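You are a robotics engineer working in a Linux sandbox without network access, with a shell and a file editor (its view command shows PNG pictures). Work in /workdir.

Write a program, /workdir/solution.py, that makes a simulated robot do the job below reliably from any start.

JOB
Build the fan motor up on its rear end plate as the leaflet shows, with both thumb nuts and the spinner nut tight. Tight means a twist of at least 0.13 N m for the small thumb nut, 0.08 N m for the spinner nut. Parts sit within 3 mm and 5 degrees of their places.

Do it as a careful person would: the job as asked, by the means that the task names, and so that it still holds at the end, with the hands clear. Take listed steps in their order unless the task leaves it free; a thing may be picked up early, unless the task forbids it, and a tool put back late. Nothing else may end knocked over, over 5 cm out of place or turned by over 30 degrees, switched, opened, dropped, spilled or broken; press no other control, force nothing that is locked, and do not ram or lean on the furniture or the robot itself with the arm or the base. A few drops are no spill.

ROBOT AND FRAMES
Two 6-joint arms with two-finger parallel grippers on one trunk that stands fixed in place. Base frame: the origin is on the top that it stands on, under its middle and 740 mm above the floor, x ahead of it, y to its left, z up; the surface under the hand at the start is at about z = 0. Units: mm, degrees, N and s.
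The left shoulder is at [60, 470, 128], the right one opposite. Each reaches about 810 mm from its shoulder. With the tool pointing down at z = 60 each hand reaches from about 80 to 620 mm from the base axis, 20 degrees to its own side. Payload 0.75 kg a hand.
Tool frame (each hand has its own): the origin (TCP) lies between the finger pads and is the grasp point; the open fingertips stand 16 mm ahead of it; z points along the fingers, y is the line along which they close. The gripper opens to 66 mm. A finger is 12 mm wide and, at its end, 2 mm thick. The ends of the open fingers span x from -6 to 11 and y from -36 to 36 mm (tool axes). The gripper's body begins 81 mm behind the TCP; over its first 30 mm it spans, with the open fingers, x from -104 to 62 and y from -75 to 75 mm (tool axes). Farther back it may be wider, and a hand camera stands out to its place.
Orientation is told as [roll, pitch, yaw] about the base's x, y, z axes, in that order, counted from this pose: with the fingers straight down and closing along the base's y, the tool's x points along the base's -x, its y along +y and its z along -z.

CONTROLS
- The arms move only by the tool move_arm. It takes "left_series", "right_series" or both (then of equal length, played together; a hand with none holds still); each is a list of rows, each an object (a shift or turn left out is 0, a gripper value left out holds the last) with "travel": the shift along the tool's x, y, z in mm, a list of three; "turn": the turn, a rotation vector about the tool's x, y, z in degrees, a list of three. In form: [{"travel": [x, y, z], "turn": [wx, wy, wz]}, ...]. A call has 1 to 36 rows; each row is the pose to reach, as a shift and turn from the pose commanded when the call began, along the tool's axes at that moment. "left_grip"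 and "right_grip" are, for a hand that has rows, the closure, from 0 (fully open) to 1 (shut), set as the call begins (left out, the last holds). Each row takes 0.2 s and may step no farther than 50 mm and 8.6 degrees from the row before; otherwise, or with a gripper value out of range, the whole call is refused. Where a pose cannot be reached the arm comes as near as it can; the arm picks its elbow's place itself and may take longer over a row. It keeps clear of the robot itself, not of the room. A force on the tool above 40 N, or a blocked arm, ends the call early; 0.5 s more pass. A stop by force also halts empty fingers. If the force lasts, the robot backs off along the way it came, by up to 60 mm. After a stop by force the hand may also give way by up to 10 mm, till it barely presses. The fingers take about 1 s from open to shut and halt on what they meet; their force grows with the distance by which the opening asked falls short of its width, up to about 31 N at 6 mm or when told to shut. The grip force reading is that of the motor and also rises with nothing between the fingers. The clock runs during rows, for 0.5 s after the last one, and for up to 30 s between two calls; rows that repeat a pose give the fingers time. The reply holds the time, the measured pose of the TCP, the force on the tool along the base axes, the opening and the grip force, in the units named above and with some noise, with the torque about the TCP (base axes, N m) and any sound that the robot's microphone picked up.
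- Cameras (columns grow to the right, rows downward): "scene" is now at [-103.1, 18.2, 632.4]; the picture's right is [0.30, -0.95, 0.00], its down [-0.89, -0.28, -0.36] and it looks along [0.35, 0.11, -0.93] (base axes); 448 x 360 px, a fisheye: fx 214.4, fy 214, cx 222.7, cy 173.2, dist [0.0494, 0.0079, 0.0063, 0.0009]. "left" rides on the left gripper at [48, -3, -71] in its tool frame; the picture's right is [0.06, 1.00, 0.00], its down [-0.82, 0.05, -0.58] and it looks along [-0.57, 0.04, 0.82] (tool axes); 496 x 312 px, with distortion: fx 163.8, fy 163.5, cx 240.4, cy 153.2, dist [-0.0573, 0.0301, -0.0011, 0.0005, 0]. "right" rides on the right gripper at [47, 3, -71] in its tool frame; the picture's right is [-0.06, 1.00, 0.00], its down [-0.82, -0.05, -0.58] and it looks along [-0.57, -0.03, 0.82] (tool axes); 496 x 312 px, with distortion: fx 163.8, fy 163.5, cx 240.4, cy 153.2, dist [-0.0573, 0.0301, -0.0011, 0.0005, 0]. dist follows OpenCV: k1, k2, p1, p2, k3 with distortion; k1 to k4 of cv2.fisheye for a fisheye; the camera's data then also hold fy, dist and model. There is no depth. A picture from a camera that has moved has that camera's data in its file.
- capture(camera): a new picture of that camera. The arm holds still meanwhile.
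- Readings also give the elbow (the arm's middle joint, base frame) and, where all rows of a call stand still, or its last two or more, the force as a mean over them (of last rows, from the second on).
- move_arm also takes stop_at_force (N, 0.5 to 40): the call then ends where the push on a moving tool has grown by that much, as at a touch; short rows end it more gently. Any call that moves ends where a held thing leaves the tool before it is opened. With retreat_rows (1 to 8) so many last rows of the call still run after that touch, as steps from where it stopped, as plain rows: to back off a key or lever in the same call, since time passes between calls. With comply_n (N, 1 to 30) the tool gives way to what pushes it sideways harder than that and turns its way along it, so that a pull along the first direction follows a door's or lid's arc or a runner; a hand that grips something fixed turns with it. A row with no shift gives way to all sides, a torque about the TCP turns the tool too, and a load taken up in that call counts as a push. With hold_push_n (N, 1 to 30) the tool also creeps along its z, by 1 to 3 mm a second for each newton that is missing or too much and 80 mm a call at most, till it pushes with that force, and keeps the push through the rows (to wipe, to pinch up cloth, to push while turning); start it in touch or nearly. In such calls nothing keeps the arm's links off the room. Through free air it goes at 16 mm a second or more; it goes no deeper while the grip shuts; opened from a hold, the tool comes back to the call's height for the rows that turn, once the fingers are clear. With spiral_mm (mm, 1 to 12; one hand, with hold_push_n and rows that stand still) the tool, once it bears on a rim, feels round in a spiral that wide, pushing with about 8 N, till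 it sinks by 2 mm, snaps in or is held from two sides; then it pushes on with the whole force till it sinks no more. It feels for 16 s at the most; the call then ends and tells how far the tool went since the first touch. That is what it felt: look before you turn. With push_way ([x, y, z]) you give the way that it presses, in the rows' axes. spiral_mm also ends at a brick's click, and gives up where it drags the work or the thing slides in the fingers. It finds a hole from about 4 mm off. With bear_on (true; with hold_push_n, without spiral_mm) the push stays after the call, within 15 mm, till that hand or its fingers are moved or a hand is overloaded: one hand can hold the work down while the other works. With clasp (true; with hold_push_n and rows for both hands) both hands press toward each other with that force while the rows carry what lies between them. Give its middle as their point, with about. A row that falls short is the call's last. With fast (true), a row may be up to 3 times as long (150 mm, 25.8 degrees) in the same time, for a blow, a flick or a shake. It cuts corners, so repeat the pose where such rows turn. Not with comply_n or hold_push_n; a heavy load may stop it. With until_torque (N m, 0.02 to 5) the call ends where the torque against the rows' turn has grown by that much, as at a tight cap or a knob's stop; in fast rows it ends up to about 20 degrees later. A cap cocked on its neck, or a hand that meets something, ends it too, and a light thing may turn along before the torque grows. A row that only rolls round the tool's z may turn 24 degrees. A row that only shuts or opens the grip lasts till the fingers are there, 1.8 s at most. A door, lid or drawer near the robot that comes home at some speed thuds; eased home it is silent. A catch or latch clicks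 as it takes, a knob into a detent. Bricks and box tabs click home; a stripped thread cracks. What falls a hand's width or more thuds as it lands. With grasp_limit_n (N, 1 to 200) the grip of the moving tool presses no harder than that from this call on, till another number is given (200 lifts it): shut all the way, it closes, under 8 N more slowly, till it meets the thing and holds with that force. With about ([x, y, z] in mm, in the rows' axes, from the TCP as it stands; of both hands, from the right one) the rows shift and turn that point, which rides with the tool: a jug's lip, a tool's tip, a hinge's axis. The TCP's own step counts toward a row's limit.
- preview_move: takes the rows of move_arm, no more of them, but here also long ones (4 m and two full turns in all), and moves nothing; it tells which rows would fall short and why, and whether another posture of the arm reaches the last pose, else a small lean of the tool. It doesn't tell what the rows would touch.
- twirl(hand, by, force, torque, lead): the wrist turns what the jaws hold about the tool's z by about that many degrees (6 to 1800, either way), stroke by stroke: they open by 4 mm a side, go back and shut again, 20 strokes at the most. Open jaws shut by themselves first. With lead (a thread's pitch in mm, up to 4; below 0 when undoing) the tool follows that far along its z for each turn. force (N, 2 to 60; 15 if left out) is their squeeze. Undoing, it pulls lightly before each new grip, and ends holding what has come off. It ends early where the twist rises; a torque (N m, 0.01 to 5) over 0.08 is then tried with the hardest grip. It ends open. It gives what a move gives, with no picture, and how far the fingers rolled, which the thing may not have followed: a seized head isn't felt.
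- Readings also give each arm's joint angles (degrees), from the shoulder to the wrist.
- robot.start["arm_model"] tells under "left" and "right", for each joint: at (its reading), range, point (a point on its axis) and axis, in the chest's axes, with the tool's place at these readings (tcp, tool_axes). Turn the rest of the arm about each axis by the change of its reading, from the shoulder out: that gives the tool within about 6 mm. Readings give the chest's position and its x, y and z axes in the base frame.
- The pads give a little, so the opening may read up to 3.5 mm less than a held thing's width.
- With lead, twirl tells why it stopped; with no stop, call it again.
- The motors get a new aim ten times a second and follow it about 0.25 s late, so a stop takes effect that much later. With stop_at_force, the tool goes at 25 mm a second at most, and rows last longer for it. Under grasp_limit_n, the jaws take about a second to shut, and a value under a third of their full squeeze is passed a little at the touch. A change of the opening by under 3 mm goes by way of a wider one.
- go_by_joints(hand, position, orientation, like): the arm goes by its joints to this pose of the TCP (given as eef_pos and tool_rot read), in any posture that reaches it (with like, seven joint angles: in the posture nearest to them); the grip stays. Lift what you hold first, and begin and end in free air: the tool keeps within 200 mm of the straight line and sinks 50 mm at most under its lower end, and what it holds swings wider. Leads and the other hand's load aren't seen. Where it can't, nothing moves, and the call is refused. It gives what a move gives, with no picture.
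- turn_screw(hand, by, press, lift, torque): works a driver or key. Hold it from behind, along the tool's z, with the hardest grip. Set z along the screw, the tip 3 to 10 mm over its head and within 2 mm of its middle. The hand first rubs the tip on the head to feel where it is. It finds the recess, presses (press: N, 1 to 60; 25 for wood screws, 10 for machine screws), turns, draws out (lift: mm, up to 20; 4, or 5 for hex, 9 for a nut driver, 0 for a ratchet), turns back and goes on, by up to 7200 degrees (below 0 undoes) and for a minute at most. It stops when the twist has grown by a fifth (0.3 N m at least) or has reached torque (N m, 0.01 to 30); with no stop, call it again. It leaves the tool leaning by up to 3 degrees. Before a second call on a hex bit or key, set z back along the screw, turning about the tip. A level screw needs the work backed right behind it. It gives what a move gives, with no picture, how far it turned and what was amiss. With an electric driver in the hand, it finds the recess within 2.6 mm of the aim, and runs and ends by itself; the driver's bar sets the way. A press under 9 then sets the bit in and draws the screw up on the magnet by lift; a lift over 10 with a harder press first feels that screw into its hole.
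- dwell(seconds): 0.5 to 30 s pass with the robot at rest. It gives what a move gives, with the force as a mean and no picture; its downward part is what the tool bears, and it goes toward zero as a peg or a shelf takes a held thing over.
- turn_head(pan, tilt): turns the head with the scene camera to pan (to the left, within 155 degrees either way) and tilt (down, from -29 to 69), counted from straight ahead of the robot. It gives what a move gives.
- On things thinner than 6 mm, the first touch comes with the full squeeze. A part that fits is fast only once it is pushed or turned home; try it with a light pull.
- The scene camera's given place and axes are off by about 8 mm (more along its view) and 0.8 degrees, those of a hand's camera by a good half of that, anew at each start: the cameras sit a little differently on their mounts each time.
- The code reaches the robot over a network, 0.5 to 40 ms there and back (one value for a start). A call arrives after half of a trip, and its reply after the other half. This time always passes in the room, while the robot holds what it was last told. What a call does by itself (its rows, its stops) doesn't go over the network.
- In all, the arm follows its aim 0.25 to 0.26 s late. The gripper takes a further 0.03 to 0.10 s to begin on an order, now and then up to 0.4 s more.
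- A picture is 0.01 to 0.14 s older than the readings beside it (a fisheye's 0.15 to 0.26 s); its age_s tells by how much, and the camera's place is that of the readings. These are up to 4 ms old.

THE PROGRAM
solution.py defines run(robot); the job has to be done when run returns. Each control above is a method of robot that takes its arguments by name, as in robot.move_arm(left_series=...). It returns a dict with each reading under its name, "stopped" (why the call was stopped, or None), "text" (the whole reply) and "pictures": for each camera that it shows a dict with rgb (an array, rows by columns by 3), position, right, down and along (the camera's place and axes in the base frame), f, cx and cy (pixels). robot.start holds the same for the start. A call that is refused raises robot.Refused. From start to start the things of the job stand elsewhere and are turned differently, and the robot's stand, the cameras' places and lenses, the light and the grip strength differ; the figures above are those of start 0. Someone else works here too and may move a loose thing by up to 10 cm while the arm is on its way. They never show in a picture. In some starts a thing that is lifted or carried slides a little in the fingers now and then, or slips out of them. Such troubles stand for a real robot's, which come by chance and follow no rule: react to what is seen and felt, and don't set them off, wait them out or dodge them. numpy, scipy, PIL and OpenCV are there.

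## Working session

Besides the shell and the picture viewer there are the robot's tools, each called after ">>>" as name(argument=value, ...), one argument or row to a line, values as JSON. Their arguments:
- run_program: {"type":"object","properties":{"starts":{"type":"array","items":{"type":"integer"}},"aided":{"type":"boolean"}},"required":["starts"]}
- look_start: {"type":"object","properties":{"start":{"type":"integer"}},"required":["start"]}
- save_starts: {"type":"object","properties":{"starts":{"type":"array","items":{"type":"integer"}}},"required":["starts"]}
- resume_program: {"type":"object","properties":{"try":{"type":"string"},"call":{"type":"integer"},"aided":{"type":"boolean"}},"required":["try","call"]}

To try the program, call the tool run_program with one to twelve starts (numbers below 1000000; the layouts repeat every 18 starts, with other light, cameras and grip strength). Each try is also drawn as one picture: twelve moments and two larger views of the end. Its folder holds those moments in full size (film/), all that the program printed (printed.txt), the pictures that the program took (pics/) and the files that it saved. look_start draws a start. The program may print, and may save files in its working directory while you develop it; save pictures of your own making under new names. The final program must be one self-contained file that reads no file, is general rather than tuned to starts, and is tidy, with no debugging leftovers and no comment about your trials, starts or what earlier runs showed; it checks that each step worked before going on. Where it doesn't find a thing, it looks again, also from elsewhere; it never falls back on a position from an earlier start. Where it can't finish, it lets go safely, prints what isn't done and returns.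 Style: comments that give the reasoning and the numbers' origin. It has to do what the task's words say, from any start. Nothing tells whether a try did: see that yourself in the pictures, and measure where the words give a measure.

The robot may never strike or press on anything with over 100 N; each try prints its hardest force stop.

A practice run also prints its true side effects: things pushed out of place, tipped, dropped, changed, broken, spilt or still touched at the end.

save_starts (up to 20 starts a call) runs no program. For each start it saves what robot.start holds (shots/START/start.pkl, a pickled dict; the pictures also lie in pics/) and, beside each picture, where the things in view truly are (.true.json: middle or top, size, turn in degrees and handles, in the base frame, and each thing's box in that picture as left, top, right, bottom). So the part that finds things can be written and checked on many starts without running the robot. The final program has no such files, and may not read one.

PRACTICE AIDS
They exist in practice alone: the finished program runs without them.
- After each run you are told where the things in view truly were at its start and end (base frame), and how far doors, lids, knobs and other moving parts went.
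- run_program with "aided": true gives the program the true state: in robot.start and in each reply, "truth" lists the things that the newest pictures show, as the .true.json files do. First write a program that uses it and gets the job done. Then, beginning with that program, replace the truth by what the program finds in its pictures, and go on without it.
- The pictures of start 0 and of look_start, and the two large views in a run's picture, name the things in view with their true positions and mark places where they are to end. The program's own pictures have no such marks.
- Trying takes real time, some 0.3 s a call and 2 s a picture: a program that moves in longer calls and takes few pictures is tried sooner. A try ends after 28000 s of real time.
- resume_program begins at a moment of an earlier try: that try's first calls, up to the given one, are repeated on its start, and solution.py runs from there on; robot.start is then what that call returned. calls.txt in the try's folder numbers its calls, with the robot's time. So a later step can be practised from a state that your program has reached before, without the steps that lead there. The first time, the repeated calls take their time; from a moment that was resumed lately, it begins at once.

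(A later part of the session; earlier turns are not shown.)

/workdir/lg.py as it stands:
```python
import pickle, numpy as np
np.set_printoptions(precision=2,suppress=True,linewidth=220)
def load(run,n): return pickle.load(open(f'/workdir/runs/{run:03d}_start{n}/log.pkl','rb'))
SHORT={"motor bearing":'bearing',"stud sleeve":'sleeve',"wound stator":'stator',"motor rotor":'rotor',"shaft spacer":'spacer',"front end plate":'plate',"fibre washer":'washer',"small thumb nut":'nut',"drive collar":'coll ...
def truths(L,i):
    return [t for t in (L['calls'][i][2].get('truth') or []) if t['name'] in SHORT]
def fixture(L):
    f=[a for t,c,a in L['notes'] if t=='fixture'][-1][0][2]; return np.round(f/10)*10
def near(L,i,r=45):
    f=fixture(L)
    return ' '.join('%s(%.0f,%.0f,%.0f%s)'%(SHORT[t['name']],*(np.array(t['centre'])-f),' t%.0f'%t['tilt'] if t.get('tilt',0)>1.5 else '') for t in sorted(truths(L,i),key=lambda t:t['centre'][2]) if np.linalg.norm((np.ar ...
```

View /workdir/runs/023_start7/film.png

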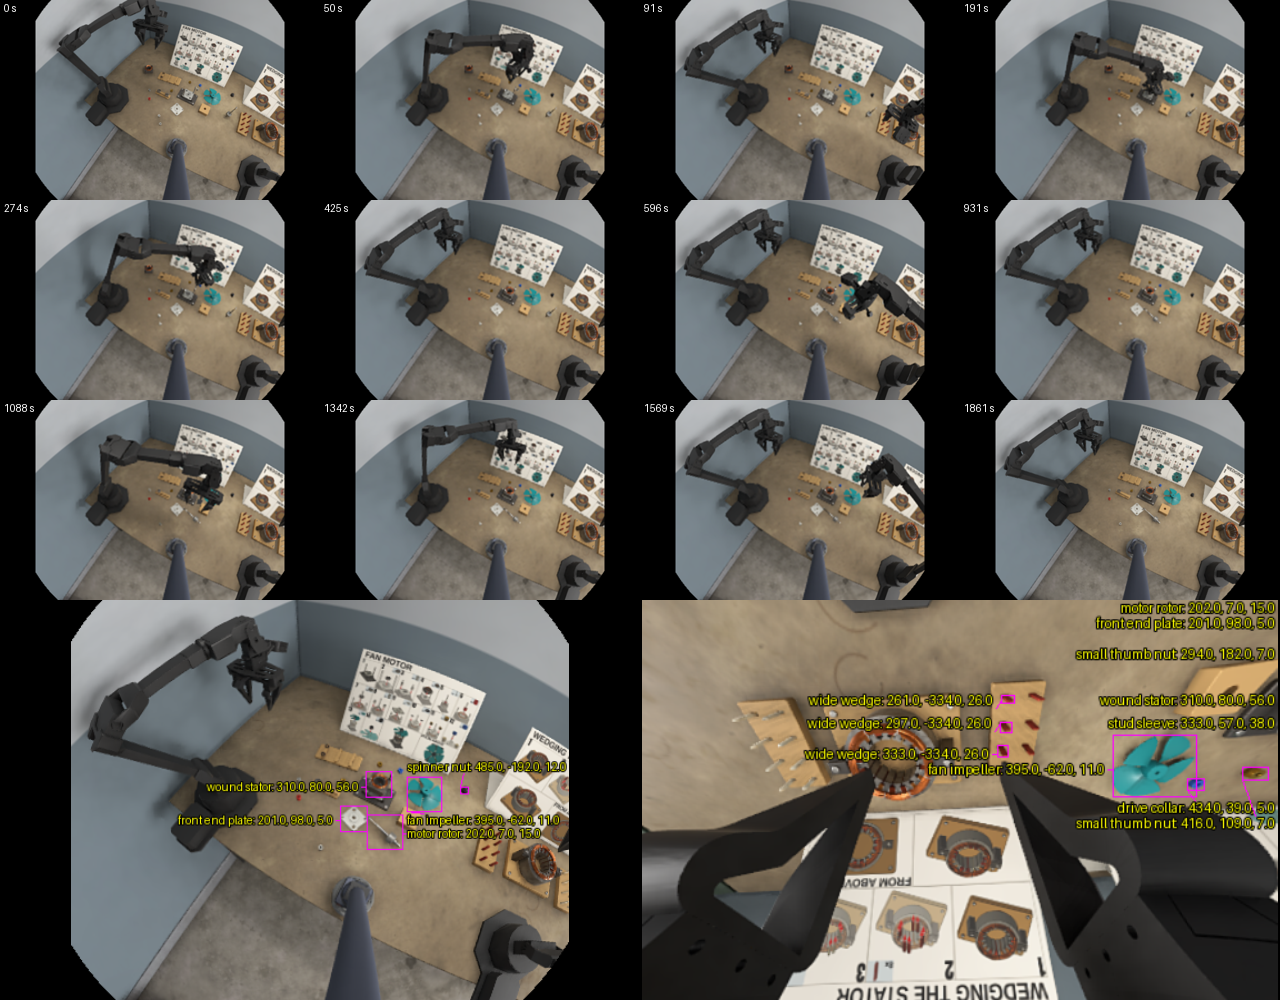

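```bash
cd /workdir && cat exp/nut.py | head -120; grep -v "^\." runs/024_start19/log.txt | cut -c1-330 | tail -32
```

```text
def run(robot):
    robot = Logged(robot)
    job = Assembly(robot)
    try:
        nut_experiment(job, robot)
    except Exception:
        note("CRASH", traceback.format_exc()); print(traceback.format_exc()[-500:])
    finally:
        robot.close()


def settle2(self, tip, axes, tolerance=0.7, tries=5, rise=7.0):
    goal = self.joints(tip, axes)
    above = self.joints(tip + rise * UP, axes)
    way = np.where([0, 0, 0, 0, 1, 0], np.sign(goal - above), 1)
    above = goal - way * np.maximum(way * (goal - above), [0.2, 0.4, 0.4, 0.6, 0.4, 0.8])
    for attempt in range(tries):
        poses = [self.command(above, -way * SLACK)] * 2
        poses += [self.command(goal + (above - goal) * left, way * SLACK) for left in (0.75, 0.5, 0.25, 0, 0)]
        self.send(self.rows(poses))
        self.lead = way * SLACK - (self.q - goal) * (0.5 if attempt else 0.3)
        off = self.tip - tip
        if np.hypot(off[0], off[1]) < tolerance and abs(off[2]) < 2 * tolerance:
            break
    return off


def nut_experiment(job, robot):
    job.first_survey()
    arm, bench = job.left, job.bench
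    fx = bench.built[0]
    axes = fx.axes @ tool_axes(WORK_YAW)
    rng = np.random.default_rng(1)
    for trial in range(24):
        z, S, D = (128, 84)[trial % 2], trial // 2 % 2, trial // 4 % 3
        tip = fx.at(z=z)
        arm.go((tip + 14 * UP + np.r_[rng.normal(0, 3, 2), 0], axes), opening=10, rest=1)
        c0 = len(LOG["calls"])
        off = (Arm.settle, settle2)[S](arm, tip, axes)
        t0, f0, q0, n = arm.tip.copy(), arm.reply["left_force"], arm.q.copy(), len(LOG["calls"]) - c0
        if D == 0:
            arm.press(2, 3)
        else:
            goal = arm.joints(t0 - 7 * UP, arm.axes)
            count = (0, 4, 8)[D]
            arm.send(arm.rows([arm.command(q0 + (goal - q0) * min(i, count) / count, arm.lead) for i in range(1, count + 2)]))
        note("drift", z, S, D, n, off, arm.tip - t0, f0, arm.reply["left_force"], arm.q - q0)
        if D == 0:
            arm.lead = np.zeros(6)
    step = STEPS[12]
    job.fetch(NUT)
    job.mount(step)
    place = bench.place_of(step)

    def true():
        ts = [t for t in arm.reply.get("truth") or [] if t["name"] == "small thumb nut" and np.linalg.norm(np.array(t["centre"][:2]) - place.position[:2]) < 10]
        return (ts[0]["yaw"], ts[0]["centre"][2]) if ts else (np.nan, np.nan)

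    def regrip(tips, yaw, dx=0.0):
        SCREWING[NUT].tips = tips
        ax = fx.axes @ tool_axes(yaw)
        job.regrip(step, ax)

    total, last = 0, None
    for stroke in range(60):
        regrip(8, -15)
        if stroke == 0:
            arm.look(); arm.rest(1)
        last = true()[0]
        push = {"hold_push_n": 3} if stroke < 4 else {}
        m = arm.roll(60, pace=12, wait=2, opening=8, **push)
        turned = -wrap(true()[0] - last)
        total += turned
        note("stroke", stroke, m, true(), turned, total, arm.tip - place.position, quiet=True)
        if push:
            arm.ease()
        if stroke >= 33 and true()[1] <= 96 or turned < 40 and stroke > 20:
            break

    def steps(tag, tips, yaw=-15, size=3.0, count=18, **options):
        regrip(tips, yaw)
        arm.look()
        idle = [arm.roll(np.sign(size) * 1.2) for _ in range(5)][1:]
        arm.rest(1, opening=0)
        y0, out, t0 = true()[0], [], arm.tip - place.position
        for _ in range(count):
            m = arm.roll(size, **options)
            out.append((m - np.mean(idle), -wrap(true()[0] - y0), arm.opening, *arm.reply["left_force"]))
        out = np.array(out)
        note("steps", tag, tips, y0, t0, arm.tip - place.position, np.mean(idle), arm.reply["left_grip_force"], "\n   ", out[:, 0].round(2), "\n   ", out[:, 1], "\n   ", out[-1, 2:], out)
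        return out[-1, 1]

    def smooth(tag, tips, limit, pace, yaw=-15, sweep=56):
        regrip(tips, yaw)
        arm.roll(2)
        arm.rest(1, opening=0)
        y0, q0 = true()[0], arm.q[5]
        m = arm.roll(sweep, pace=pace, until_torque=limit)
        note("smooth", tag, tips, limit, pace, y0, -wrap(true()[0] - y0), q0 - arm.q[5], m, arm.reply["stopped"])

    for _ in range(5):
        if steps("in", 8) < 10:
            break
    for tips in (4, 1, 1, -7):
        steps("deep", tips)
    steps("radial", 1, 75)
    for limit in (0.12, 0.16, 0.2):
        smooth("slow", 1, limit, 2.0)
    regrip(1, -15)
    y0 = true()[0]
    arm.read(robot.twirl(hand="left", by=60, force=60, torque=0.25, lead=1.0))
    note("twirl", y0, true(), LOG["calls"][-1][3], arm.tip - place.position)
    arm.lead = np.zeros(6)
    arm.go((place.at(z=30), arm.axes), opening=30, rest=2)
    steps("undo", 1, -75, -3.0)
    steps("undo", 1, -75, -3.0, 8)
    for limit, pace in ((0.1, 2.0), (0.14, 2.0), (0.18, 2.0), (0.25, 2.0), (0.25, 8.0), (0.25, 23.0)):
        smooth("again", 1, limit, pace)
    steps("last", 1)
    arm.rest(3, opening=30)
 [-0.05 -0.    0.    2.2   3.5  36.6 ]
 [-0.07 -0.    0.    2.3   4.4  37.1 ]
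 [-0.14 -0.    0.    3.1   4.   37.1 ]
 [-0.09 -0.    0.    0.1   7.2  34.5 ]
 [-0.06 -0.    0.   -0.7   7.1  36.1 ]
 [-0.1  -0.    0.    0.7   7.5  35.8 ]]
644 1038s CRASH Traceback (most recent call last):
  File "solution.py", line 1870, in run
    nut_experiment(job, robot)
    ~~~~~~~~~~~~~~^^^^^^^^^^^^
  File "solution.py", line 1981, in nut_experiment
    steps("undo", 1, -75, -3.0, 8)
    ~~~~~^^^^^^^^^^^^^^^^^^^^^^^^^
  File "solution.py", line 1946, in steps
    regrip(tips, yaw)
    ~~~~~~^^^^^^^^^^^
  File "solution.py", line 1927, in regrip
    job.regrip(step, ax)
    ~~~~~~~~~~^^^^^^^^^^
  File "solution.py", line 1663, in regrip
    arm.roll_to(axes, wait=2, opening=step.kind.width + 7)
    ~~~~~~~~~~~^^^^^^^^^^^^^^^^^^^^^^^^^^^^^^^^^^^^^^^^^^^
  File "solution.py", line 830, in roll_to
    self.roll(SIGN[self.side] * (self.q - self.joints(self.tip, axes))[5], **options)
    ~~~~~~~~~^^^^^^^^^^^^^^^^^^^^^^^^^^^^^^^^^^^^^^^^^^^^^^^^^^^^^^^^^^^^^^^^^^^^^^^^
  File "solution.py", line 824, in roll
    self.send([{"turn": [0, 0, float(step)]} for step in steps], **options)
    ~~~~~~~~~^^^^^^^^^^^^^^^^^^^^^^^^^^^^^^^^^^^^^^^^^^^^^^^^^^^^^^^^^^^^^^
  File "solution.py", line 777, in send
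    raise Trouble(self.reply["stopped"])
<run_path>.Trouble: stopped in row 1 (left hand): the force on the tool passed its limit at 40 N (the readings are from after the stop); the commanded pose is now the measured one
```

```bash
cd /workdir && python - <<'E'
from lg import *
np.set_printoptions(precision=2,suppress=True,linewidth=250)
for n in (19,25,27):
    L=load(24,n)
    S=[(c,a) for t,c,a in L['notes'] if t=='stroke']
    tm=[L['calls'][c][2]['time'] for c,a in S]
    print(n,'strokes',len(S),'time/stroke',np.diff(tm).mean(), 'resettles',sum(t=='resettle' and S[0][0]<c<S[-1][0] for t,c,a in L['notes']))
    print('  off',np.array([a[5] for c,a in S])[::3].T)
    for t,c,a in L['notes']:
        if t=='steps' and a[0] in('in','deep','radial'):
            o=a[-1]; print(' ',a[0],a[1],'yaw0',a[2],'idle %.2f'%a[5],'F',a[6],'off',a[3],a[4]); print('     m ',(o[:,0]*100).round().astype(int)); print('     tu',o[:,1].astype(int)); 
            if n==19: print('     op',o[:,2]); print('     F',o[:,3:].T.round().astype(int).tolist())
E
```

```text
19 strokes 34 time/stroke 7.006060606060606 resettles 25
  off [[-0.26 -0.6  -0.08 -0.54 -0.26 -0.38 -0.19 -0.26 -0.43 -0.58 -0.25 -0.14]
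 [ 2.4   3.04  1.93  3.41  1.6   3.09  2.26  2.    3.01  2.72  2.77  1.55]
 [ 7.39  7.37  8.37  6.45  6.39  8.39  7.68  8.99  6.25  7.2   7.74  8.39]]
  in 8 yaw0 -167.0 idle 0.08 F 32.6 off [-4.48  1.4   5.26] [-1.09  4.33  4.86]
     m  [ 0  2  1  0  4 -3  1  3  0 -4  0  1  3  2  3  1  1  7]
     tu [ 3  6  9 12 15 19 21 25 27 31 33 36 40 42 45 49 51 54]
     op [16.2 16.2 16.2 16.2 16.2 16.2 16.2 16.2 16.2 16.2 16.2 16.2 16.2 16.2 16.2 16.2 16.2 16.2]
     F [[-2, -2, 0, -1, -1, -2, 0, -1, -1, -3, 0, 1, 1, 1, 1, -2, -2, -1], [4, 4, -1, 2, 3, 3, 0, 4, 3, 4, 0, -1, -1, 0, -2, 2, 3, 4], [0, -1, 3, 2, 2, 2, 3, 2, 3, 2, 3, 4, 4, 4, 4, 1, 2, 3]]
  in 8 yaw0 138.0 idle 0.06 F 33.4 off [-3.45  1.31  6.34] [-1.46  6.07  5.98]
     m  [ 9 10  8 16 12 17 17 20 18 17 23 18 20 23 25 21 19  8]
     tu [ 2  5  8 10 13 15 16 17 20 23 23 23 23 23 23 23 23 23]
     op [15.6 15.6 15.6 15.6 15.6 15.9 15.9 15.9 15.9 15.9 15.9 15.9 16.  16.  16.  15.9 15.9 15.4]
     F [[-2, -2, 1, -2, 0, 0, -1, 0, 0, 0, -1, -2, 1, 0, 0, 0, -3, -3], [4, 4, 0, 1, 1, 1, 1, 0, 0, 1, 2, 5, -1, 0, -1, 3, 6, 6], [1, 1, 1, 2, 2, 2, 2, 3, 2, 2, 2, 0, 6, 6, 7, 6, 3, 2]]
  in 8 yaw0 115.0 idle 0.07 F 32.9 off [-3.04  1.28  6.32] [-1.48  6.07  5.98]
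     m  [16 16 12 15 15 13 16 14 14 20 17 16 23 26 21 18 21  9]
     tu [0 0 0 0 0 0 0 0 0 0 0 0 0 0 0 0 0 0]
     op [16.1 16.1 16.1 16.  15.7 15.7 15.8 15.8 15.6 15.6 15.6 15.6 15.7 15.7 15.7 15.7 15.7 15.3]
     F [[-1, 0, -1, 0, 0, -1, 0, -1, -3, 0, -2, 1, 0, 1, -1, -1, -1, -4], [0, 1, 0, 1, 1, 0, 0, 0, 4, 0, 4, -1, 0, -1, 0, 2, 3, 6], [2, 2, 3, 2, 2, 2, 1, 2, 1, 3, 0, 5, 5, 6, 5, 5, 3, 4]]
  deep 4 yaw0 115.0 idle 0.04 F 32.9 off [-3.34  1.27  2.86] [-1.49  6.12  2.56]
     m  [16 16 17 15 14 20 19 18 20 22 23 17 24 27 12 20 22 13]
     tu [0 0 0 0 0 0 0 0 0 0 0 0 0 0 0 0 0 0]
     op [15.9 15.9 15.9 15.8 15.8 15.8 15.7 15.7 15.8 15.8 15.8 15.8 15.8 15.9 15.4 15.8 15.8 15.3]
     F [[0, 0, -1, 0, 0, 0, 0, -1, 0, 0, 0, -4, -2, 1, -2, -2, -1, -3], [0, 0, 1, 0, -1, 0, 0, 0, 0, 0, 0, 4, 4, -1, 3, 3, 2, 7], [4, 4, 3, 3, 3, 3, 3, 2, 2, 2, 4, 0, 2, 7, 6, 6, 4, 3]]
  deep 1 yaw0 115.0 idle 0.06 F 32.9 off [-3.06  1.08 -0.08] [-1.48  6.12 -0.55]
     m  [13 12 15 15 14  9 16 13 16 24 23 19 22 24 22 20 17 14]
     tu [0 0 0 0 0 0 0 0 0 0 0 0 0 0 0 0 0 0]
     op [15.9 15.9 15.9 16.  16.  16.  15.5 15.5 15.6 15.6 15.6 15.6 15.6 15.6 15.6 15.7 15.7 15.4]
     F [[0, 0, 0, 0, 0, 0, 0, 0, 0, 1, 0, -3, 2, 1, -2, -2, -4, -4], [0, 0, 0, 0, 1, 0, -1, 0, 0, 1, 0, 3, -2, -2, 3, 3, 5, 6], [3, 2, 3, 4, 3, 4, 4, 4, 3, 4, 4, 3, 7, 7, 5, 6, 4, 4]]
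  deep 1 yaw0 115.0 idle 0.08 F 33.0 off [-3.5   1.22 -1.34] [-1.58  6.15 -1.53]
     m  [14 12 15 12 13 13 16 14 14 17 19 15 18 24 25 20 22  9]
     tu [0 0 0 0 0 0 0 0 0 0 0 0 0 0 0 0 0 0]
     op [15.9 15.9 15.8 15.5 15.9 15.9 15.7 15.7 15.8 15.8 15.6 15.8 15.8 15.8 15.8 15.6 15.6 15.4]
     F [[-3, 0, 1, -1, 0, 0, -2, 1, -2, 2, -1, 1, 0, -1, 1, -2, -3, -1], [4, -2, -1, 2, -1, -1, 3, -2, 4, -2, 2, 0, 0, 2, -1, 3, 5, 1], [-1, 5, 5, 2, 5, 4, 0, 5, 1, 5, 2, 6, 6, 6, 6, 5, 3, 8]]
  deep -7 yaw0 115.0 idle 0.08 F 33.1 off [-3.22  1.27 -8.05] [-0.98  3.87 -9.29]
     m  [32 28 24 25 27 29 26 32 28 27 23 25 27 29 25 28 29 22]
     tu [0 0 0 0 0 0 0 0 0 0 0 0 0 0 0 0 0 0]
     op [13.6 13.6 13.7 13.6 13.7 13.7 13.6 13.6 13.6 13.6 13.6 13.6 13.6 13.6 13.6 13.5 13.5 13.4]
     F [[-2, -1, -4, -3, -3, -1, -1, -1, -4, 1, 1, 1, 0, -2, 0, 1, 1, -2], [4, 0, 3, 4, 3, 2, 1, 1, 6, -2, -1, -2, 0, 3, 2, -2, -2, 4], [0, 1, 1, 0, 0, 3, 3, 2, 0, 4, 5, 4, 2, 0, 0, 4, 3, -2]]
  radial 1 yaw0 115.0 idle 0.07 F 32.6 off [-0.73 -2.65 -0.41] [-2.17 -0.76 -0.92]
     m  [12  8 12 10 15 12 14 18 18 20 20 18 14 18 18 20 15 14]
     tu [0 0 0 0 0 0 0 0 0 0 0 0 0 0 0 0 0 0]
     op [15.9 15.9 15.9 15.6 15.7 15.7 15.7 15.7 16.  16.  16.  16.1 16.1 16.1 16.1 16.1 16.1 16.1]
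     F [[-1, 0, -1, 0, 0, 0, -1, 2, 2, 3, 2, 2, 2, 2, 0, 0, 0, 2], [0, 0, 1, 1, -1, 0, 1, -2, -2, -2, -3, -3, -3, -3, 2, 2, 2, -3], [2, 2, 0, 1, 2, 1, -1, 1, 2, 1, 2, 2, 4, 2, 0, 0, 0, 2]]
25 strokes 34 time/stroke 7.745454545454546 resettles 30
  off [[-0.17 -0.31 -0.1   0.04 -0.58 -0.35 -0.13 -0.26 -0.28 -0.33 -0.17 -0.13]
 [ 2.89  3.61  2.83  2.31  4.03  3.13  3.37  3.26  3.66  3.21  2.67  3.35]
 [ 7.08  6.89  8.44  7.67  6.7   7.08  7.61  6.29  5.99  8.85  5.89  6.96]]
  in 8 yaw0 -140.0 idle 0.07 F 32.5 off [-3.49  1.43  5.83] [-0.43  3.95  5.63]
     m  [ 2  3  0  1  1  3  0  0  4 10  3  2  3  6  6  1 -2  2]
     tu [ 3  6  9 11 14 18 21 23 26 30 32 35 39 41 44 48 50 53]
  in 8 yaw0 167.0 idle 0.07 F 32.8 off [-2.94  1.18  5.4 ] [-0.51  4.19  5.1 ]
     m  [ 5 14 14 16 12 12 16 14 16 14 18 18 16 18 20 18 20 12]
     tu [ 2  5  8 11 12 13 13 13 14 15 16 16 18 20 22 24 24 24]
  in 8 yaw0 143.0 idle 0.07 F 32.9 off [-3.32  1.35  6.49] [-2.25 10.05  6.61]
     m  [20 18 20 20 20 11 22 22 14 16 21 13 20 10 32  3 24 15]
     tu [0 0 0 0 0 0 0 0 0 0 0 0 0 0 0 0 0 0]
  deep 4 yaw0 143.0 idle 0.07 F 33.1 off [-2.89  1.33  0.69] [-2.05  9.7   0.52]
     m  [16 18 16 17 18 13 16 18 12 20 21 15 21  9 28 39 24 25]
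     tu [0 0 0 0 0 0 0 0 0 0 0 0 0 0 0 0 0 0]
  deep 1 yaw0 143.0 idle 0.07 F 33.0 off [-3.37  1.67 -1.06] [-2.27  9.7  -1.2 ]
     m  [16 20 12 18 16 14 16 12 18 14 20 18 20 18 30 34 20 24]
     tu [0 0 0 0 0 0 0 0 0 0 0 0 0 0 0 0 0 0]
  deep 1 yaw0 143.0 idle 0.08 F 32.9 off [-3.5   1.48 -2.8 ] [-2.33 10.31 -2.68]
     m  [17 17 18 17 19 11 19 10 18  9 23 12 27 21 32 17 23  6]
     tu [0 0 0 0 0 0 0 0 0 0 0 0 0 0 0 0 0 0]
  deep -7 yaw0 143.0 idle 0.09 F 33.3 off [ -4.08   1.69 -10.12] [ -1.1    5.12 -11.7 ]
     m  [27 28 30 27 28 28 21 18 19 25 22 23 18 28 24 25 26 27]
     tu [0 0 0 0 0 0 0 0 0 0 0 0 0 0 0 0 0 0]
  radial 1 yaw0 143.0 idle 0.07 F 33.1 off [-0.92 -2.22 -1.42] [-1.24 -0.68 -1.42]
     m  [19 19 16 16 15 14 14 13 11  9 13 19 17 16 18 20 18 19]
     tu [0 0 0 0 0 0 0 0 0 0 0 0 0 0 0 0 0 0]
27 strokes 34 time/stroke 7.6848484848484855 resettles 27
  off [[-0.07 -0.58 -0.44 -0.6  -0.48 -0.42 -0.46 -0.07 -0.18 -0.26 -0.13 -0.53]
 [ 1.55  3.33  1.81  2.4   2.84  1.84  1.87  1.35  1.46  2.1   1.67  2.74]
 [ 7.1   6.96  8.72  7.42  5.72  7.92  9.21  6.9   8.42  8.31  7.91  9.43]]
  in 8 yaw0 57.0 idle 0.09 F 32.6 off [-3.71  1.23  5.53] [-1.04  3.1   5.43]
     m  [ 4  4  2 -1  2 -1  4  2  2 -3  2  2 -2  3  4 -1  2  3]
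     tu [ 3  6  9 12 15 18 21 24 27 30 33 36 39 42 45 48 51 54]
  in 8 yaw0 3.0 idle 0.07 F 32.8 off [-2.77  1.27  6.12] [-1.77  6.38  5.98]
     m  [ 9 12 11 18 17 18 18 17 13 15 24 22 20 22  9 16 22 19]
     tu [ 3  6  9 12 13 15 16 16 18 21 22 22 22 22 22 22 22 22]
  in 8 yaw0 -19.0 idle 0.07 F 33.3 off [-2.98  1.02  6.33] [-1.56  6.61  5.99]
     m  [13 14 16 10 15 16 20 14 15 20 24 22 23 24 12 20 27 20]
     tu [0 0 0 0 0 0 0 0 0 0 0 0 0 0 0 0 0 0]
  deep 4 yaw0 -19.0 idle 0.08 F 33.1 off [-3.01  1.31  2.62] [-1.67  6.56  2.47]
     m  [17 17 12  8 12 14 18 11 16 20 23 20 23 21  9 21 26 18]
     tu [0 0 0 0 0 0 0 0 0 0 0 0 0 0 0 0 0 0]
  deep 1 yaw0 -19.0 idle 0.07 F 33.1 off [-3.73  1.51 -0.49] [-1.71  6.82 -0.72]
     m  [13 11 12 16 14 20 18 15 13 18 25 19 21 24 12 24 26 20]
     tu [0 0 0 0 0 0 0 0 0 0 0 0 0 0 0 0 0 0]
  deep 1 yaw0 -19.0 idle 0.07 F 32.9 off [-3.99  1.8  -1.07] [-1.6   6.46 -1.14]
     m  [10 15 10 15 12 16 16 16 16 20 22 22 20 20 10 21 24 16]
     tu [0 0 0 0 0 0 0 0 0 0 0 0 0 0 0 0 0 0]
  deep -7 yaw0 -19.0 idle 0.08 F 33.1 off [-3.78  1.56 -7.71] [-1.3   3.94 -9.01]
     m  [35 33 30 36 35 32 33 32 35 28 29 30 31 30 34 29 28 23]
     tu [0 0 0 0 0 0 0 0 0 0 0 0 0 0 0 0 0 0]
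  radial 1 yaw0 -19.0 idle 0.07 F 33.1 off [-0.75 -0.28 -0.52] [ 1.75  0.88 -0.62]
     m  [18 17 20  9 15 17 20 18 18 20 22 22 25 22 18 22 23 19]
     tu [0 0 0 0 0 0 0 0 0 0 0 0 0 0 0 0 0 0]
```

```bash
cd /workdir && cat t16.py; python t16.py 23 0 2 6 8 2>&1 | cut -c1-400 | head -60; python - <<'E'
from lg import *
import glob,re
for d in sorted(glob.glob('runs/02[1-4]_*')):
    try: L=pickle.load(open(d+'/log.pkl','rb'))
    except Exception as e: continue
    if not isinstance(L,dict): continue
    F=[(a[1],a[2]) for t,c,a in L['notes'] if t=='shut']
    if F: print(d[5:],np.median([f[1] for f in F]),end='; ')
E
```

```text
from dev import *
run=int(sys.argv[1])
for n in map(int,sys.argv[2:]):
    R=Run(run,n)
    def nut(i,name):
        tip=R.tip(i)[0]
        ts=[t for t in R.calls[i][2].get('truth') or [] if t['name']==name and np.linalg.norm(np.array(t['centre'])[:2]-tip[:2])<15]
        return ts[0] if ts else None
    for st in R.steps():
        if 'nut' not in st[0][2][0]: continue
        name='spinner nut' if 'spinner' in st[0][2][0] else 'small thumb nut'
        print('start',n,st[0][1],name,near(R.L,st[0][1]))
        line=''; last=None
        for t,c,a in st:
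            if t=='stroke':
                x=nut(c,name)
                if x: line+=' %d:%d/%s/%.2f'%(a[0],x['centre'][2],'?' if last is None else int(-wrap(x['yaw']-last+60)+60) if name[1]=='m' else int((last-x['yaw']+30)%360-30),a[1]); last=x['yaw']
                else: line+=' %d:-'%a[0]; last=None
            if t=='tighten':
                x=nut(c,name); print(line); line=''
                if x: print('    T',c,'turned',None if last is None else int(-wrap(x['yaw']-last)),'z',x['centre'][2],'twist %.2f %.2f %.2f'%(np.mean(a[1][:5]),np.mean(a[1][5:-5]) if len(a[1])>10 else 0,np.mean(a[1][-5:])),len(a[1])); last=x['yaw']
            if t=='TROUBLE': print(line,'!',a[0]); line=''
start 0 616 small thumb nut stator(0,0,26) sleeve(23,-23,44) sleeve(-23,23,44) bearing(9,-6,47 t91) rotor(0,0,55) plate(0,0,61 t7) washer(-21,22,66 t67) washer(23,-23,66 t7)
 0:102/?/0.11 1:102/59/0.10 2:102/59/0.07 3:101/59/0.08 4:101/59/0.05 5:101/60/0.11 6:101/59/0.11 7:101/60/0.08 8:101/59/0.05 9:100/60/0.07 10:100/60/0.07 11:100/59/0.11 12:100/59/0.09 13:100/60/0.09 14:100/58/0.07 15:99/60/0.10 16:99/59/0.07 17:99/59/0.09 18:99/59/0.05 19:99/60/0.11 20:99/57/0.21
    T 750 turned 38 z 99.0 twist 0.07 0.11 0.11 17
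 21:99/19/-0.11
    T 791 turned 42 z 98.0 twist 0.05 0.07 0.05 17
 22:98/17/0.12 23:98/21/-0.11
    T 837 turned 42 z 98.0 twist 0.06 0.05 0.07 17
 24:98/9/-0.11
    T 877 turned 45 z 98.0 twist 0.09 0.05 0.05 17
 25:98/12/0.05 26:98/-1/-0.15
    T 921 turned 44 z 98.0 twist 0.07 0.06 0.07 17
 27:98/9/-0.14
    T 961 turned 40 z 98.0 twist 0.09 0.10 0.08 17
 28:98/1/-0.15
    T 1002 turned 22 z 98.0 twist 0.10 0.10 0.09 17
 29:98/4/-0.07
    T 1043 turned 41 z 98.0 twist 0.07 0.08 0.07 17
 30:97/40/0.09 31:97/39/0.11 32:97/12/-0.15
    T 1092 turned 47 z 97.0 twist 0.06 0.04 0.02 17
 33:97/57/0.09 34:97/26/-0.15
    T 1135 turned 45 z 97.0 twist 0.05 0.06 0.07 17
 35:97/29/0.04 36:97/12/-0.11
    T 1180 turned 43 z 97.0 twist 0.07 0.06 0.08 17
 37:97/5/-0.13
    T 1221 turned 36 z 96.0 twist 0.05 0.06 0.06 17
 38:96/5/0.14 39:96/1/-0.08
    T 1267 turned 24 z 96.0 twist 0.08 0.12 0.11 17
 40:96/11/0.08 41:96/11/-0.07
    T 1310 turned 9 z 96.0 twist 0.07 0.13 0.09 17
 42:96/-3/-0.09
    T 1350 turned 3 z 96.0 twist 0.13 0.16 0.16 17
start 0 1359 small thumb nut stator(0,0,26) sleeve(23,-23,44) sleeve(-23,23,44) bearing(2,10,47 t90) rotor(0,0,55) plate(0,0,60 t10) nut(23,-23,66)
 0:102/?/0.12 1:102/59/0.08 2:102/59/0.05 3:101/60/0.10 4:101/59/0.10 5:101/60/0.09 6:101/59/0.08 7:101/59/0.10 8:101/60/0.09 9:100/58/0.07 10:100/58/0.07 11:100/57/0.10 12:100/6/-0.11
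    T 1467 turned 37 z 100.0 twist 0.11 0.06 0.05 17
 13:100/9/0.11 14:100/-1/-0.12
    T 1511 turned 3 z 100.0 twist 0.12 0.12 0.10 17
 15:100/0/0.16 16:100/-2/-0.05
    T 1556 turned 2 z 100.0 twist 0.13 0.13 0.12 17
 17:100/0/0.16 18:100/-2/-0.04
    T 1598 turned 2 z 100.0 twist 0.14 0.14 0.11 17
 19:100/-1/0.10 20:100/-2/-0.10
    T 1642 turned 3 z 100.0 twist 0.12 0.12 0.10 17
start 0 1731 spinner nut stator(0,0,26) sleeve(23,-22,44) sleeve(-23,23,44) bearing(4,9,47 t91) rotor(0,0,54) plate(0,0,59 t11) nut(23,-23,66) collar(0,1,84) impeller(0,1,100)
 0:157/?/0.09 1:156/288/0.08 2:156/288/0.09 3:155/287/0.05 4:154/287/0.06 5:153/287/0.08 6:153/148/-0.17
    T 1866 turned 67 z 153.0 twist 0.05 0.09 0.15 34
start 2 547 small thumb nut bearing(0,0,4) sleeve(-23,23,8) sleeve(23,-23,8) stator(0,0,26) spacer(0,0,43) sleeve(-23,23,44) sleeve(23,-23,44) bearing(0,0,53) rotor(0,0,55) plate(0,0,56) washer(23,-23,58) washer(-23,23,58)
 0:102/?/0.06 1:102/59/0.06 2:102/60/0.08 3:101/57/0.04 4:101/59/0.07 5:101/59/0.09 6:101/59/0.09 7:101/59/0.08 8:101/60/0.07 9:100/60/0.09 10:100/60/0.10 11:100/60/0.10 12:100/60/0.06 13:100/59/0.09 14:100/61/0.07 15:99/60/0.08 16:99/59/0.09 17:99/61/0.06 18:99/59/0.05 19:99/59/0.10 20:99/60/0.08 21:98/59/0.11 22:98/59/0.09 23:98/60/0.09 24:98/59/0.08 25:98/59/0.11 26:98/59/0.06 27:97/59/0.08 28:
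    T 775 turned 11 z 96.0 twist 0.07 0.07 0.11 17
 39:96/1/0.15 40:96/0/-0.13
    T 819 turned 4 z 96.0 twist 0.09 0.12 0.10 17
 41:96/0/0.13 42:96/0/0.12 43:96/0/-0.18
    T 871 turned 2 z 96.0 twist 0.10 0.12 0.11 17
start 2 883 small thumb nut bearing(0,0,4) stator(0,0,26) rotor(0,0,55) plate(0,0,56) washer(-23,23,58) nut(23,-23,66)
 0:102/?/0.08 1:102/59/0.07 2:102/59/0.08 3:101/60/0.10 4:101/59/0.15 5:101/60/0.08 6:101/59/0.09 7:101/60/0.09 8:101/59/0.09 9:100/58/0.10 10:100/59/0.07 11:100/61/0.05 12:100/59/0.08 13:100/60/0.10 14:100/60/0.10 15:99/60/0.11 16:99/59/0.03 17:99/60/0.13 18:99/59/0.09 19:99/59/0.08 20:99/60/0.07 21:98/59/0.05 22:98/60/0.07 23:98/60/0.08 24:98/59/0.04 25:98/60/0.11 26:98/59/0.10 27:97/60/0.05 28:
    T 1116 turned 4 z 96.0 twist 0.07 0.08 0.07 17
 44:96/1/0.02
    T 1157 turned 3 z 96.0 twist 0.13 0.10 0.11 17
 45:96/0/0.16 46:96/1/0.16 47:96/0/0.13 48:96/0/-0.15
    T 1209 turned 2 z 96.0 twist 0.10 0.09 0.09 17
 49:96/0/-0.15
022_start1 30.5; 023_start0 31.0; 023_start14 33.2; 023_start16 32.849999999999994; 023_start2 23.9; 023_start3 33.2; 023_start5 33.1; 023_start6 25.0; 023_start7 32.9; 023_start8 32.849999999999994; 023_start9 33.0; 024_start19 33.3; 024_start25 33.2; 024_start27 33.4; 
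```

```bash
cd /workdir && python - <<'E'
from dev import *
for run,ns in ((24,(19,25,27)),(23,(2,8,0))):
  for n in ns:
    L=load(run,n)
    marks=[c for t,c,a in L['notes'] if t=='at seat']
    ends=[c for t,c,a in L['notes'] if t in('STEP',)]+[len(L['calls'])-1]
    for c0 in marks:
        tip=np.array(L['calls'][c0-1][2]['left_eef_pos'])
        def nut(i):
            ts=[t for t in L['calls'][i][2].get('truth') or [] if t['name']=='small thumb nut' and np.linalg.norm(np.array(t['centre'])[:2]-tip[:2])<14]
            return ts[0] if ts else None
        if not nut(c0) or nut(c0)['centre'][2]<101: continue
        c1=min(e for e in ends if e>c0)
        tot=0;last=nut(c0)['yaw'];out=[]
        for i in range(c0,c1):
            x=nut(i)
            if x:
                d=(last-x['yaw']+60)%360-60; tot+=d; last=x['yaw']
                if L['calls'][i][0]=='move_arm': out.append((i,int(tot),L['calls'][i][2]['left_moment'][2],x['centre'][2],x['foot_top_z'][0]))
        print(run,n,c0,'first',out[:3],'final',out[-1], 'max',max(o[1] for o in out))
        seq=[(o[1],o[2]) for o in out if o[1]>max(p[1] for p in out)-45]
        best={}
        for (a,m),(a0,_) in zip(seq[1:],seq): 
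            if a>a0: best[a]=m
        print('    ',' '.join('%d:%.2f'%kv for kv in best.items()))
E
```

```text
24 19 243 first [(244, 59, 0.1, 102.0, 95.0), (246, 59, 0.09, 102.0, 95.0), (247, 59, 0.08, 102.0, 95.0)] final (643, 2159, -0.25, 96.0, 89.0) max 2160
     2122:0.11 2124:0.10 2127:0.11 2131:0.09 2133:0.09 2136:0.15 2137:0.06 2139:0.15 2142:0.16 2145:0.14 2147:0.22 2150:0.18 2152:0.23 2153:0.23 2154:0.26 2157:0.24 2160:0.23
24 25 235 first [(236, 59, 0.08, 102.0, 95.0), (238, 59, 0.06, 102.0, 95.0), (239, 59, 0.06, 102.0, 95.0)] final (632, 2160, -0.21, 96.0, 89.0) max 2160
     2122:0.10 2124:0.13 2127:0.13 2131:0.08 2133:0.05 2136:0.09 2138:0.12 2141:0.20 2144:0.21 2147:0.22 2148:0.19 2149:0.19 2150:0.22 2151:0.21 2152:0.25 2154:0.23 2156:0.25 2158:0.27 2160:0.24
24 27 229 first [(230, 59, 0.07, 102.0, 95.0), (232, 59, 0.08, 102.0, 95.0), (233, 59, 0.08, 102.0, 95.0)] final (711, 2160, 0.07, 96.0, 89.0) max 2160
     2120:0.11 2123:0.07 2126:0.12 2129:0.13 2132:0.12 2135:0.11 2138:0.12 2141:0.16 2144:0.19 2147:0.18 2150:0.25 2151:0.24 2153:0.25 2154:0.25 2156:0.20 2159:0.22 2160:0.01 2133:0.09
23 2 590 first [(591, 59, 0.08, 102.0, 95.0), (593, 59, 0.1, 102.0, 95.0), (594, 59, 0.05, 102.0, 95.0)] final (882, 2178, -0.03, 96.0, 89.0) max 2178
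     2157:0.10 2158:0.10 2159:0.11 2160:-0.16 2161:0.17 2162:0.17 2163:0.17 2165:0.21 2166:0.13 2167:0.15 2168:0.19 2169:0.30 2171:0.23 2172:0.15 2173:0.19 2174:0.23 2175:0.21 2176:0.21 2177:0.16 2178:0.23
23 2 925 first [(926, 59, 0.05, 102.0, 95.0), (928, 59, 0.1, 102.0, 95.0), (929, 59, 0.07, 102.0, 95.0)] final (1259, 2178, 0.0, 96.0, 89.0) max 2178
     2158:0.16 2159:0.13 2160:0.11 2161:0.11 2162:0.10 2163:0.14 2164:0.13 2165:-0.15 2166:0.16 2167:0.21 2168:0.17 2169:0.17 2170:0.02 2171:0.17 2172:0.15 2173:0.18 2174:0.16 2175:0.18 2176:0.21 2177:0.16 2178:0.14
23 8 486 first [(487, 59, 0.1, 102.0, 95.0), (489, 59, 0.05, 102.0, 95.0), (490, 59, 0.03, 102.0, 95.0)] final (760, 2180, -0.04, 96.0, 89.0) max 2180
     2159:-0.15 2160:0.15 2161:0.16 2163:0.15 2164:0.19 2166:0.17 2167:0.19 2168:0.20 2170:0.09 2171:0.18 2172:0.15 2173:0.25 2174:0.19 2175:0.23 2176:0.09 2177:0.18 2178:0.17 2179:0.23 2180:0.19
23 8 780 first [(781, 59, 0.07, 102.0, 95.0), (783, 59, 0.06, 102.0, 95.0), (784, 59, 0.05, 102.0, 95.0)] final (1089, 2183, 0.04, 96.0, 89.0) max 2183
     2163:-0.14 2164:0.18 2166:0.20 2167:0.21 2168:0.16 2169:0.20 2170:0.16 2171:0.19 2172:0.17 2173:0.24 2174:0.18 2175:0.17 2176:0.14 2177:0.21 2178:0.20 2179:0.26 2180:0.22 2181:0.18 2182:0.27 2183:0.18
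23 0 631 first [(632, 59, 0.1, 102.0, 95.0), (634, 59, 0.09, 102.0, 95.0), (635, 59, 0.04, 102.0, 95.0)] final (1358, 2160, -0.03, 96.0, 89.0) max 2160
     2120:0.23 2121:0.16 2123:0.18 2124:0.20 2125:0.22 2127:0.17 2128:0.24 2129:0.07 2140:0.08 2151:-0.07 2153:0.12 2156:0.13 2159:0.13 2160:0.18
23 0 1375 first [(1376, 59, 0.08, 102.0, 95.0), (1378, 59, 0.05, 102.0, 95.0), (1379, 59, 0.05, 102.0, 95.0)] final (1652, 821, -0.01, 100.0, 93.0) max 821
     780:0.12 783:0.09 786:0.13 789:0.14 792:0.14 795:0.14 798:0.13 801:0.12 804:0.09 807:0.15 810:0.11 819:0.11 820:0.15 821:0.19
```

```bash
cd /workdir && python - <<'E'
from dev import *
for run,n,c0,c1 in ((23,8,486,761),(23,8,780,1090),(23,2,590,883),(23,2,925,1260),(23,0,631,1359)):
        L=load(run,n)
        tip=np.array(L['calls'][c0-1][2]['left_eef_pos'])
        def nut(i):
            ts=[t for t in L['calls'][i][2].get('truth') or [] if t['name']=='small thumb nut' and np.linalg.norm(np.array(t['centre'])[:2]-tip[:2])<14]
            return ts[0] if ts else None
        tot=0;last=nut(c0)['yaw'];out=[];q=0
        for i in range(c0,c1):
            x=nut(i); name,args,r,lines=L['calls'][i]
            if x and name=='move_arm':
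                d=(last-x['yaw']+60)%360-60; tot+=d; last=x['yaw']
                dq=q-r['left_joint angles'][6]; q=r['left_joint angles'][6]
                if tot>2050 and r['left_grip_width']<18 and abs(dq)>1: out.append('%s%d:%d'%('[%.0f%s]'%(dq,'S'*bool(r['stopped'])) if abs(dq)>4.5 else '',tot-2100,100*r['left_moment'][2]))
        print(run,n,' '.join(out[:75]))
E
```

```text
23 8 [59]-12:10 [59]47:16 [24S]59:-15 60:15 60:16 61:16 63:15 64:19 64:18 64:21 66:17 67:19 67:18 67:16 68:20 68:17 70:9 70:20 71:18 71:14 [34S]71:-19 71:19 72:15 72:21 72:16 72:20 72:15 73:25 73:17 73:18 73:20 74:19 74:28 75:23 75:22 75:24 76:9 76:24 [9S]76:-16 76:22 77:18 77:21 77:19 77:20 77:16 77:18 78:17 78:19 78:19 78:21 79:23 79:21 79:24 79:19 80:19 80:18
23 8 [59]-16:11 [59]43:7 [54S]63:-14 64:18 66:20 67:21 67:17 68:16 68:17 69:20 69:12 69:16 69:18 70:16 70:17 70:13 70:15 70:17 71:19 71:17 [16S]71:-17 71:20 72:17 72:22 72:24 73:24 73:22 73:15 74:18 74:15 74:16 75:17 75:16 75:18 75:9 75:18 75:18 76:14 [26S]76:-13 76:15 76:23 76:19 76:22 77:21 77:22 77:21 77:19 78:20 78:28 79:26 79:22 79:20 79:16 80:22 80:17 80:24 [25S]80:-16 80:18 80:18 81:18 81:21 81:17 81:21 81:21 82:27 82:18 82:23 82:27 83:18 83:15 83:16 83:16 83:16 83:15
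23 2 [59]-23:8 [59]37:9 [59]57:10 [60]58:10 [59]59:11 [21S]60:-16 60:10 61:17 61:18 61:20 62:17 63:17 65:21 66:13 66:18 67:15 67:17 67:11 67:15 68:19 69:30 71:23 71:13 [59]72:15 [26S]72:-13 72:14 72:21 72:13 72:17 73:19 73:18 73:17 73:18 74:23 74:25 74:14 74:23 75:21 75:12 75:18 75:17 76:21 [59]76:13 [59]76:12 [39S]76:-18 76:10 77:16 77:18 77:17 77:16 77:21 77:13 77:21 78:23 78:15 78:11 78:18 78:14 78:19 78:16 78:12 78:18
23 2 [59]-20:8 [59]40:7 [59]58:16 [59]59:13 [59]60:11 [60]61:11 [59]62:10 [59]63:14 [59]64:13 [59]64:12 [53S]65:-15 65:14 66:16 66:18 66:12 66:14 67:21 67:13 67:16 67:17 67:14 67:17 68:17 68:13 68:12 68:17 69:17 69:17 [59S]70:2 70:21 70:20 70:17 71:17 71:15 71:21 71:15 71:18 71:11 72:15 72:12 72:13 72:15 72:15 72:14 72:16 73:18 [59]73:16 [59]74:16 [59]74:13 [30S]74:-15 74:16 74:14 75:18 75:22 75:17 75:17 75:19 76:21 76:17 76:16 76:11 76:14 76:12 76:17 76:16 76:18 76:15 [23S]76:-15 76:17 76:12 77:16 77:21 77:22 77:14 77:14
23 0 -48:17 -46:19 -45:14 -42:13 [20S]-37:-13 -35:11 -33:13 -30:15 -29:14 -28:11 -27:18 -25:15 -23:12 -20:13 -19:16 -17:11 -14:15 -12:16 -9:14 -6:15 -4:10 -1:17 [59]4:14 [19S]5:-8 6:15 7:14 9:13 10:16 11:14 13:15 15:18 17:19 20:23 21:16 23:18 24:20 25:22 27:17 28:24 29:7 29:17 [59]40:8 [24S]51:-7 53:12 56:13 59:13 60:15 60:19 60:19 60:22 60:20 60:23 60:24 60:18 60:17 60:19 60:16 60:13 60:14 60:17 [24S]57:-9 60:18 60:21 60:19 60:18 60:24 60:20 60:23 60:23 60:27 60:26 60:20 60:19 60:22 60:18
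```

```bash
cd /workdir && cat src/f_edges.py; cat t12.py; sed -n '/^class Thing/,$p' src/e_shapes.py
```

```text
# -------------------------------------------------------------- edge fitting

def edge_pixels(view, points, tangents):
    """Where edge points show in a view, and the picture direction across each edge."""
    pixels = view.project(points)
    along = view.project(points + 0.1 * tangents) - pixels
    along /= np.linalg.norm(along, axis=1, keepdims=True) + 1e-9
    return pixels, along[:, ::-1] * [-1, 1]


def edge_strength(view, pixels, normals):
    """Contrast across the given directions, less that along them, in grey levels per pixel."""
    xx, xy, yy = np.moveaxis(sample(view.tensor(), pixels), -1, 0)
    nx, ny = normals[..., 0], normals[..., 1]
    return np.sqrt(np.maximum((xx - yy) * (nx * nx - ny * ny) + 4 * xy * nx * ny, 0))


def nearest_edges(view, pixels, normals, reach):
    """For each point the signed distance to the best edge within reach, and that edge's strength."""
    steps = np.arange(-np.ceil(reach) - 1, np.ceil(reach) + 1.1)
    # The tensor is read at whole pixels along one axis, since interpolation would flatten the peaks.
    major = np.argmax(abs(normals), axis=1)
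    index = np.arange(len(pixels))
    slope = normals[index, major]
    offsets = ((np.round(pixels[index, major]) - pixels[index, major])[:, None] + steps) / slope[:, None]
    profile = edge_strength(view, pixels[:, None] + offsets[..., None] * normals[:, None], normals[:, None])
    before, middle, after = profile[:, :-2], profile[:, 1:-1], profile[:, 2:]
    peak = (middle >= before) & (middle > after)
    shift = 0.5 * (before - after) / np.minimum(before - 2 * middle + after, -1e-6)
    distance = offsets[:, 1:-1] + np.clip(shift, -0.5, 0.5) / slope[:, None]
    merit = np.where(peak & (abs(distance) <= reach), np.sqrt(middle) * np.exp(-(distance / reach)**2), 0)
    best = merit.argmax(1)
    return distance[index, best], np.where(merit[index, best] > 0, middle[index, best], 0)


def fit(thing, views, spread, others=(), frame=None, reaches=(2.5, 1.8, 1.3, 1.0, 1.0)):
    """Moves a thing till its edges lie on those of the pictures.

    spread tells how far it may shift (mm) and turn (degrees) along the axes of the frame.
    Returns the moved thing and the share of its edge points that found an edge."""
    frame = np.eye(3) if frame is None else frame
    spread, change, moved, share = np.maximum(spread, 1e-3), np.zeros(6), thing, 0.0
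    for reach in reaches:
        rows, distances, strengths = [np.zeros((0, 6))], [[]], [[]]
        for view in views:
            points, tangents = moved.edges(view, others)
            if len(points):
                pixels, normals = edge_pixels(view, points, tangents)
                distance, strength = nearest_edges(view, pixels, normals, reach)
                slope = ((view.project(points + 0.01 * frame.T[:, None]) - pixels) * normals).sum(2).T / 0.01
                rows.append(np.c_[slope, np.radians(np.cross((points - moved.position) @ frame, slope))])
                distances.append(distance)
                strengths.append(strength)
        rows, distance, strength = np.vstack(rows), np.concatenate(distances), np.concatenate(strengths)
        step = np.zeros(6)
        for _ in range(4):
            # Half a pixel of error for each point, as neighbours share theirs; faint edges count less.
            weight = strength**2 / (strength**2 + 36) / (1 + ((distance - rows @ step) / (0.4 * reach))**2) / 0.25
            step = np.linalg.solve(rows.T @ (rows * weight[:, None]) + np.diag(spread**-2),
                                   rows.T @ (weight * distance) - change / spread**2)
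        change += step
        moved = Thing(thing.kind, thing.position + frame @ change[:3], turn(frame @ change[3:]) @ thing.axes)
        share = ((strength > 2.5) & (abs(distance - rows @ step) < 0.7)).sum() / max(len(distance), 12)
    return moved, share


def search(thing, views, radius, turns=((0, 0, 0),), others=(), heights=(0,)):
    """Tries the thing at level shifts up to the radius, at the given turns about its own axes and heights.

    Returns the best and its score (0 to 1)."""
    pixel = min(np.linalg.norm(view.position - thing.position) / view.matrix[0, 0] for view in views)
    steps = np.arange(-np.ceil(radius / pixel), np.ceil(radius / pixel) + 1) * pixel
    shifts = np.array([(x, y, z) for x in steps for y in steps for z in heights if np.hypot(x, y) <= radius])
    best = (thing, 0.0)
    for vector in turns:
        turned = Thing(thing.kind, thing.position, thing.axes @ turn(vector))
        total, count = np.zeros(len(shifts)), 0
        for view in views:
            points, tangents = (each[::max(1, len(each) // 120)] for each in turned.edges(view, others))
            if len(points):
                normals = edge_pixels(view, points, tangents)[1]
                strength = edge_strength(view, view.project(points + shifts[:, None]), normals)
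                total += (strength / (strength + 6)).sum(1)
                count += len(points)
        score = total.max() / max(count, 12)
        if score > best[1]:
            best = (Thing(thing.kind, thing.position + shifts[total.argmax()], turned.axes), score)
    return best
exec(open('/workdir/dev.py').read())
NAME={v:k for k,v in KIND.items()}
run=int(sys.argv[1]); allr={}
for n in map(int,sys.argv[2:]):
    R=Run(run,n); rows=[]
    for k,S in enumerate(R.steps()):
        st=STEPS[k]; i=[j for j,(t,c,a) in enumerate(S) if t=='over']
        if not i: continue
        t,c,a=[x for x in S[:i[0]] if x[0]=='held'][-1]
        held=th(a[0]); held.position=held.position+a[1]; tip,ax=R.tip(c); part=held.out_of(tip,ax)
        tr=[x for x in truths(R.L,c) if x['name']==NAME[st.kind] and np.linalg.norm(np.array(x['centre'][:2])-part.position[:2])<12 and x['centre'][2]>part.position[2]-5]
        if not tr: continue
        x=tr[0]; e=part.at(z=x['size'][2]/2)-R.fix.position-(np.array(x['centre'])-R.true)
        e2=e@about_z(-45)*[-1,1,1]
        rows.append('%s %4.1f %4.1f %4.1f'%(st.kind.name.split()[-1][:4] if k!=16 else 'spin',*e2)); allr.setdefault(k,[]).append(e2)
    print(n,'fixyaw %.1f'%R.fix.yaw(),' | '.join(rows))
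for k,e in allr.items(): print(k,STEPS[k].kind.name,np.mean(e,0),np.std(e,0))
class Thing:
    """A thing of some kind at a place: the middle of its foot, and its axes."""

    def __init__(self, kind, position, axes=None):
        self.kind, self.shape, self.position = kind, kind.shape, np.array(position, float)
        self.axes = np.eye(3) if axes is None else axes

    def within(self, origin, axes):
        """The thing as told in another frame."""
        return Thing(self.kind, (self.position - origin) @ axes, axes.T @ self.axes)

    def out_of(self, origin, axes):
        """The thing, so far told in another frame, as told in the base frame."""
        return Thing(self.kind, origin + axes @ self.position, axes @ self.axes)

    def cloud(self):
        """Points on its surface, about 5 mm apart."""
        return np.vstack([edge for solid in self.shape for edge in solid.frame()])[:, :3] @ self.axes.T + self.position

    def at(self, x=0.0, y=0.0, z=0.0):
        return self.position + self.axes @ [x, y, z]

    def yaw(self):
        return np.degrees(np.arctan2(self.axes[1, 0], self.axes[0, 0]))

    def tilt(self):
        return np.degrees(np.arccos(np.clip(self.axes[2, 2], -1, 1)))

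    def hides(self, eye, points):
        eye, points = (eye - self.position) @ self.axes, (points - self.position) @ self.axes
        return np.any([solid.blocks(eye, points) for solid in self.shape], axis=0)

    def edges(self, view, others=()):
        """The points of its edges that a view shows, about 1.5 pixels apart, with their tangents."""
        eye = (view.position - self.position) @ self.axes
        spacing = 1.5 * np.linalg.norm(eye) / view.matrix[0, 0]
        found = np.vstack([edge for solid in self.shape for edge in solid.edges(eye, spacing)])
        points, tangents = found[:, :3] @ self.axes.T + self.position, found[:, 3:] @ self.axes.T
        shown = view.shows(points)
        for thing in (self, *others):
            if shown.any():
                shown[shown] = ~thing.hides(view.position, points[shown])
        return points[shown], tangents[shown]
```

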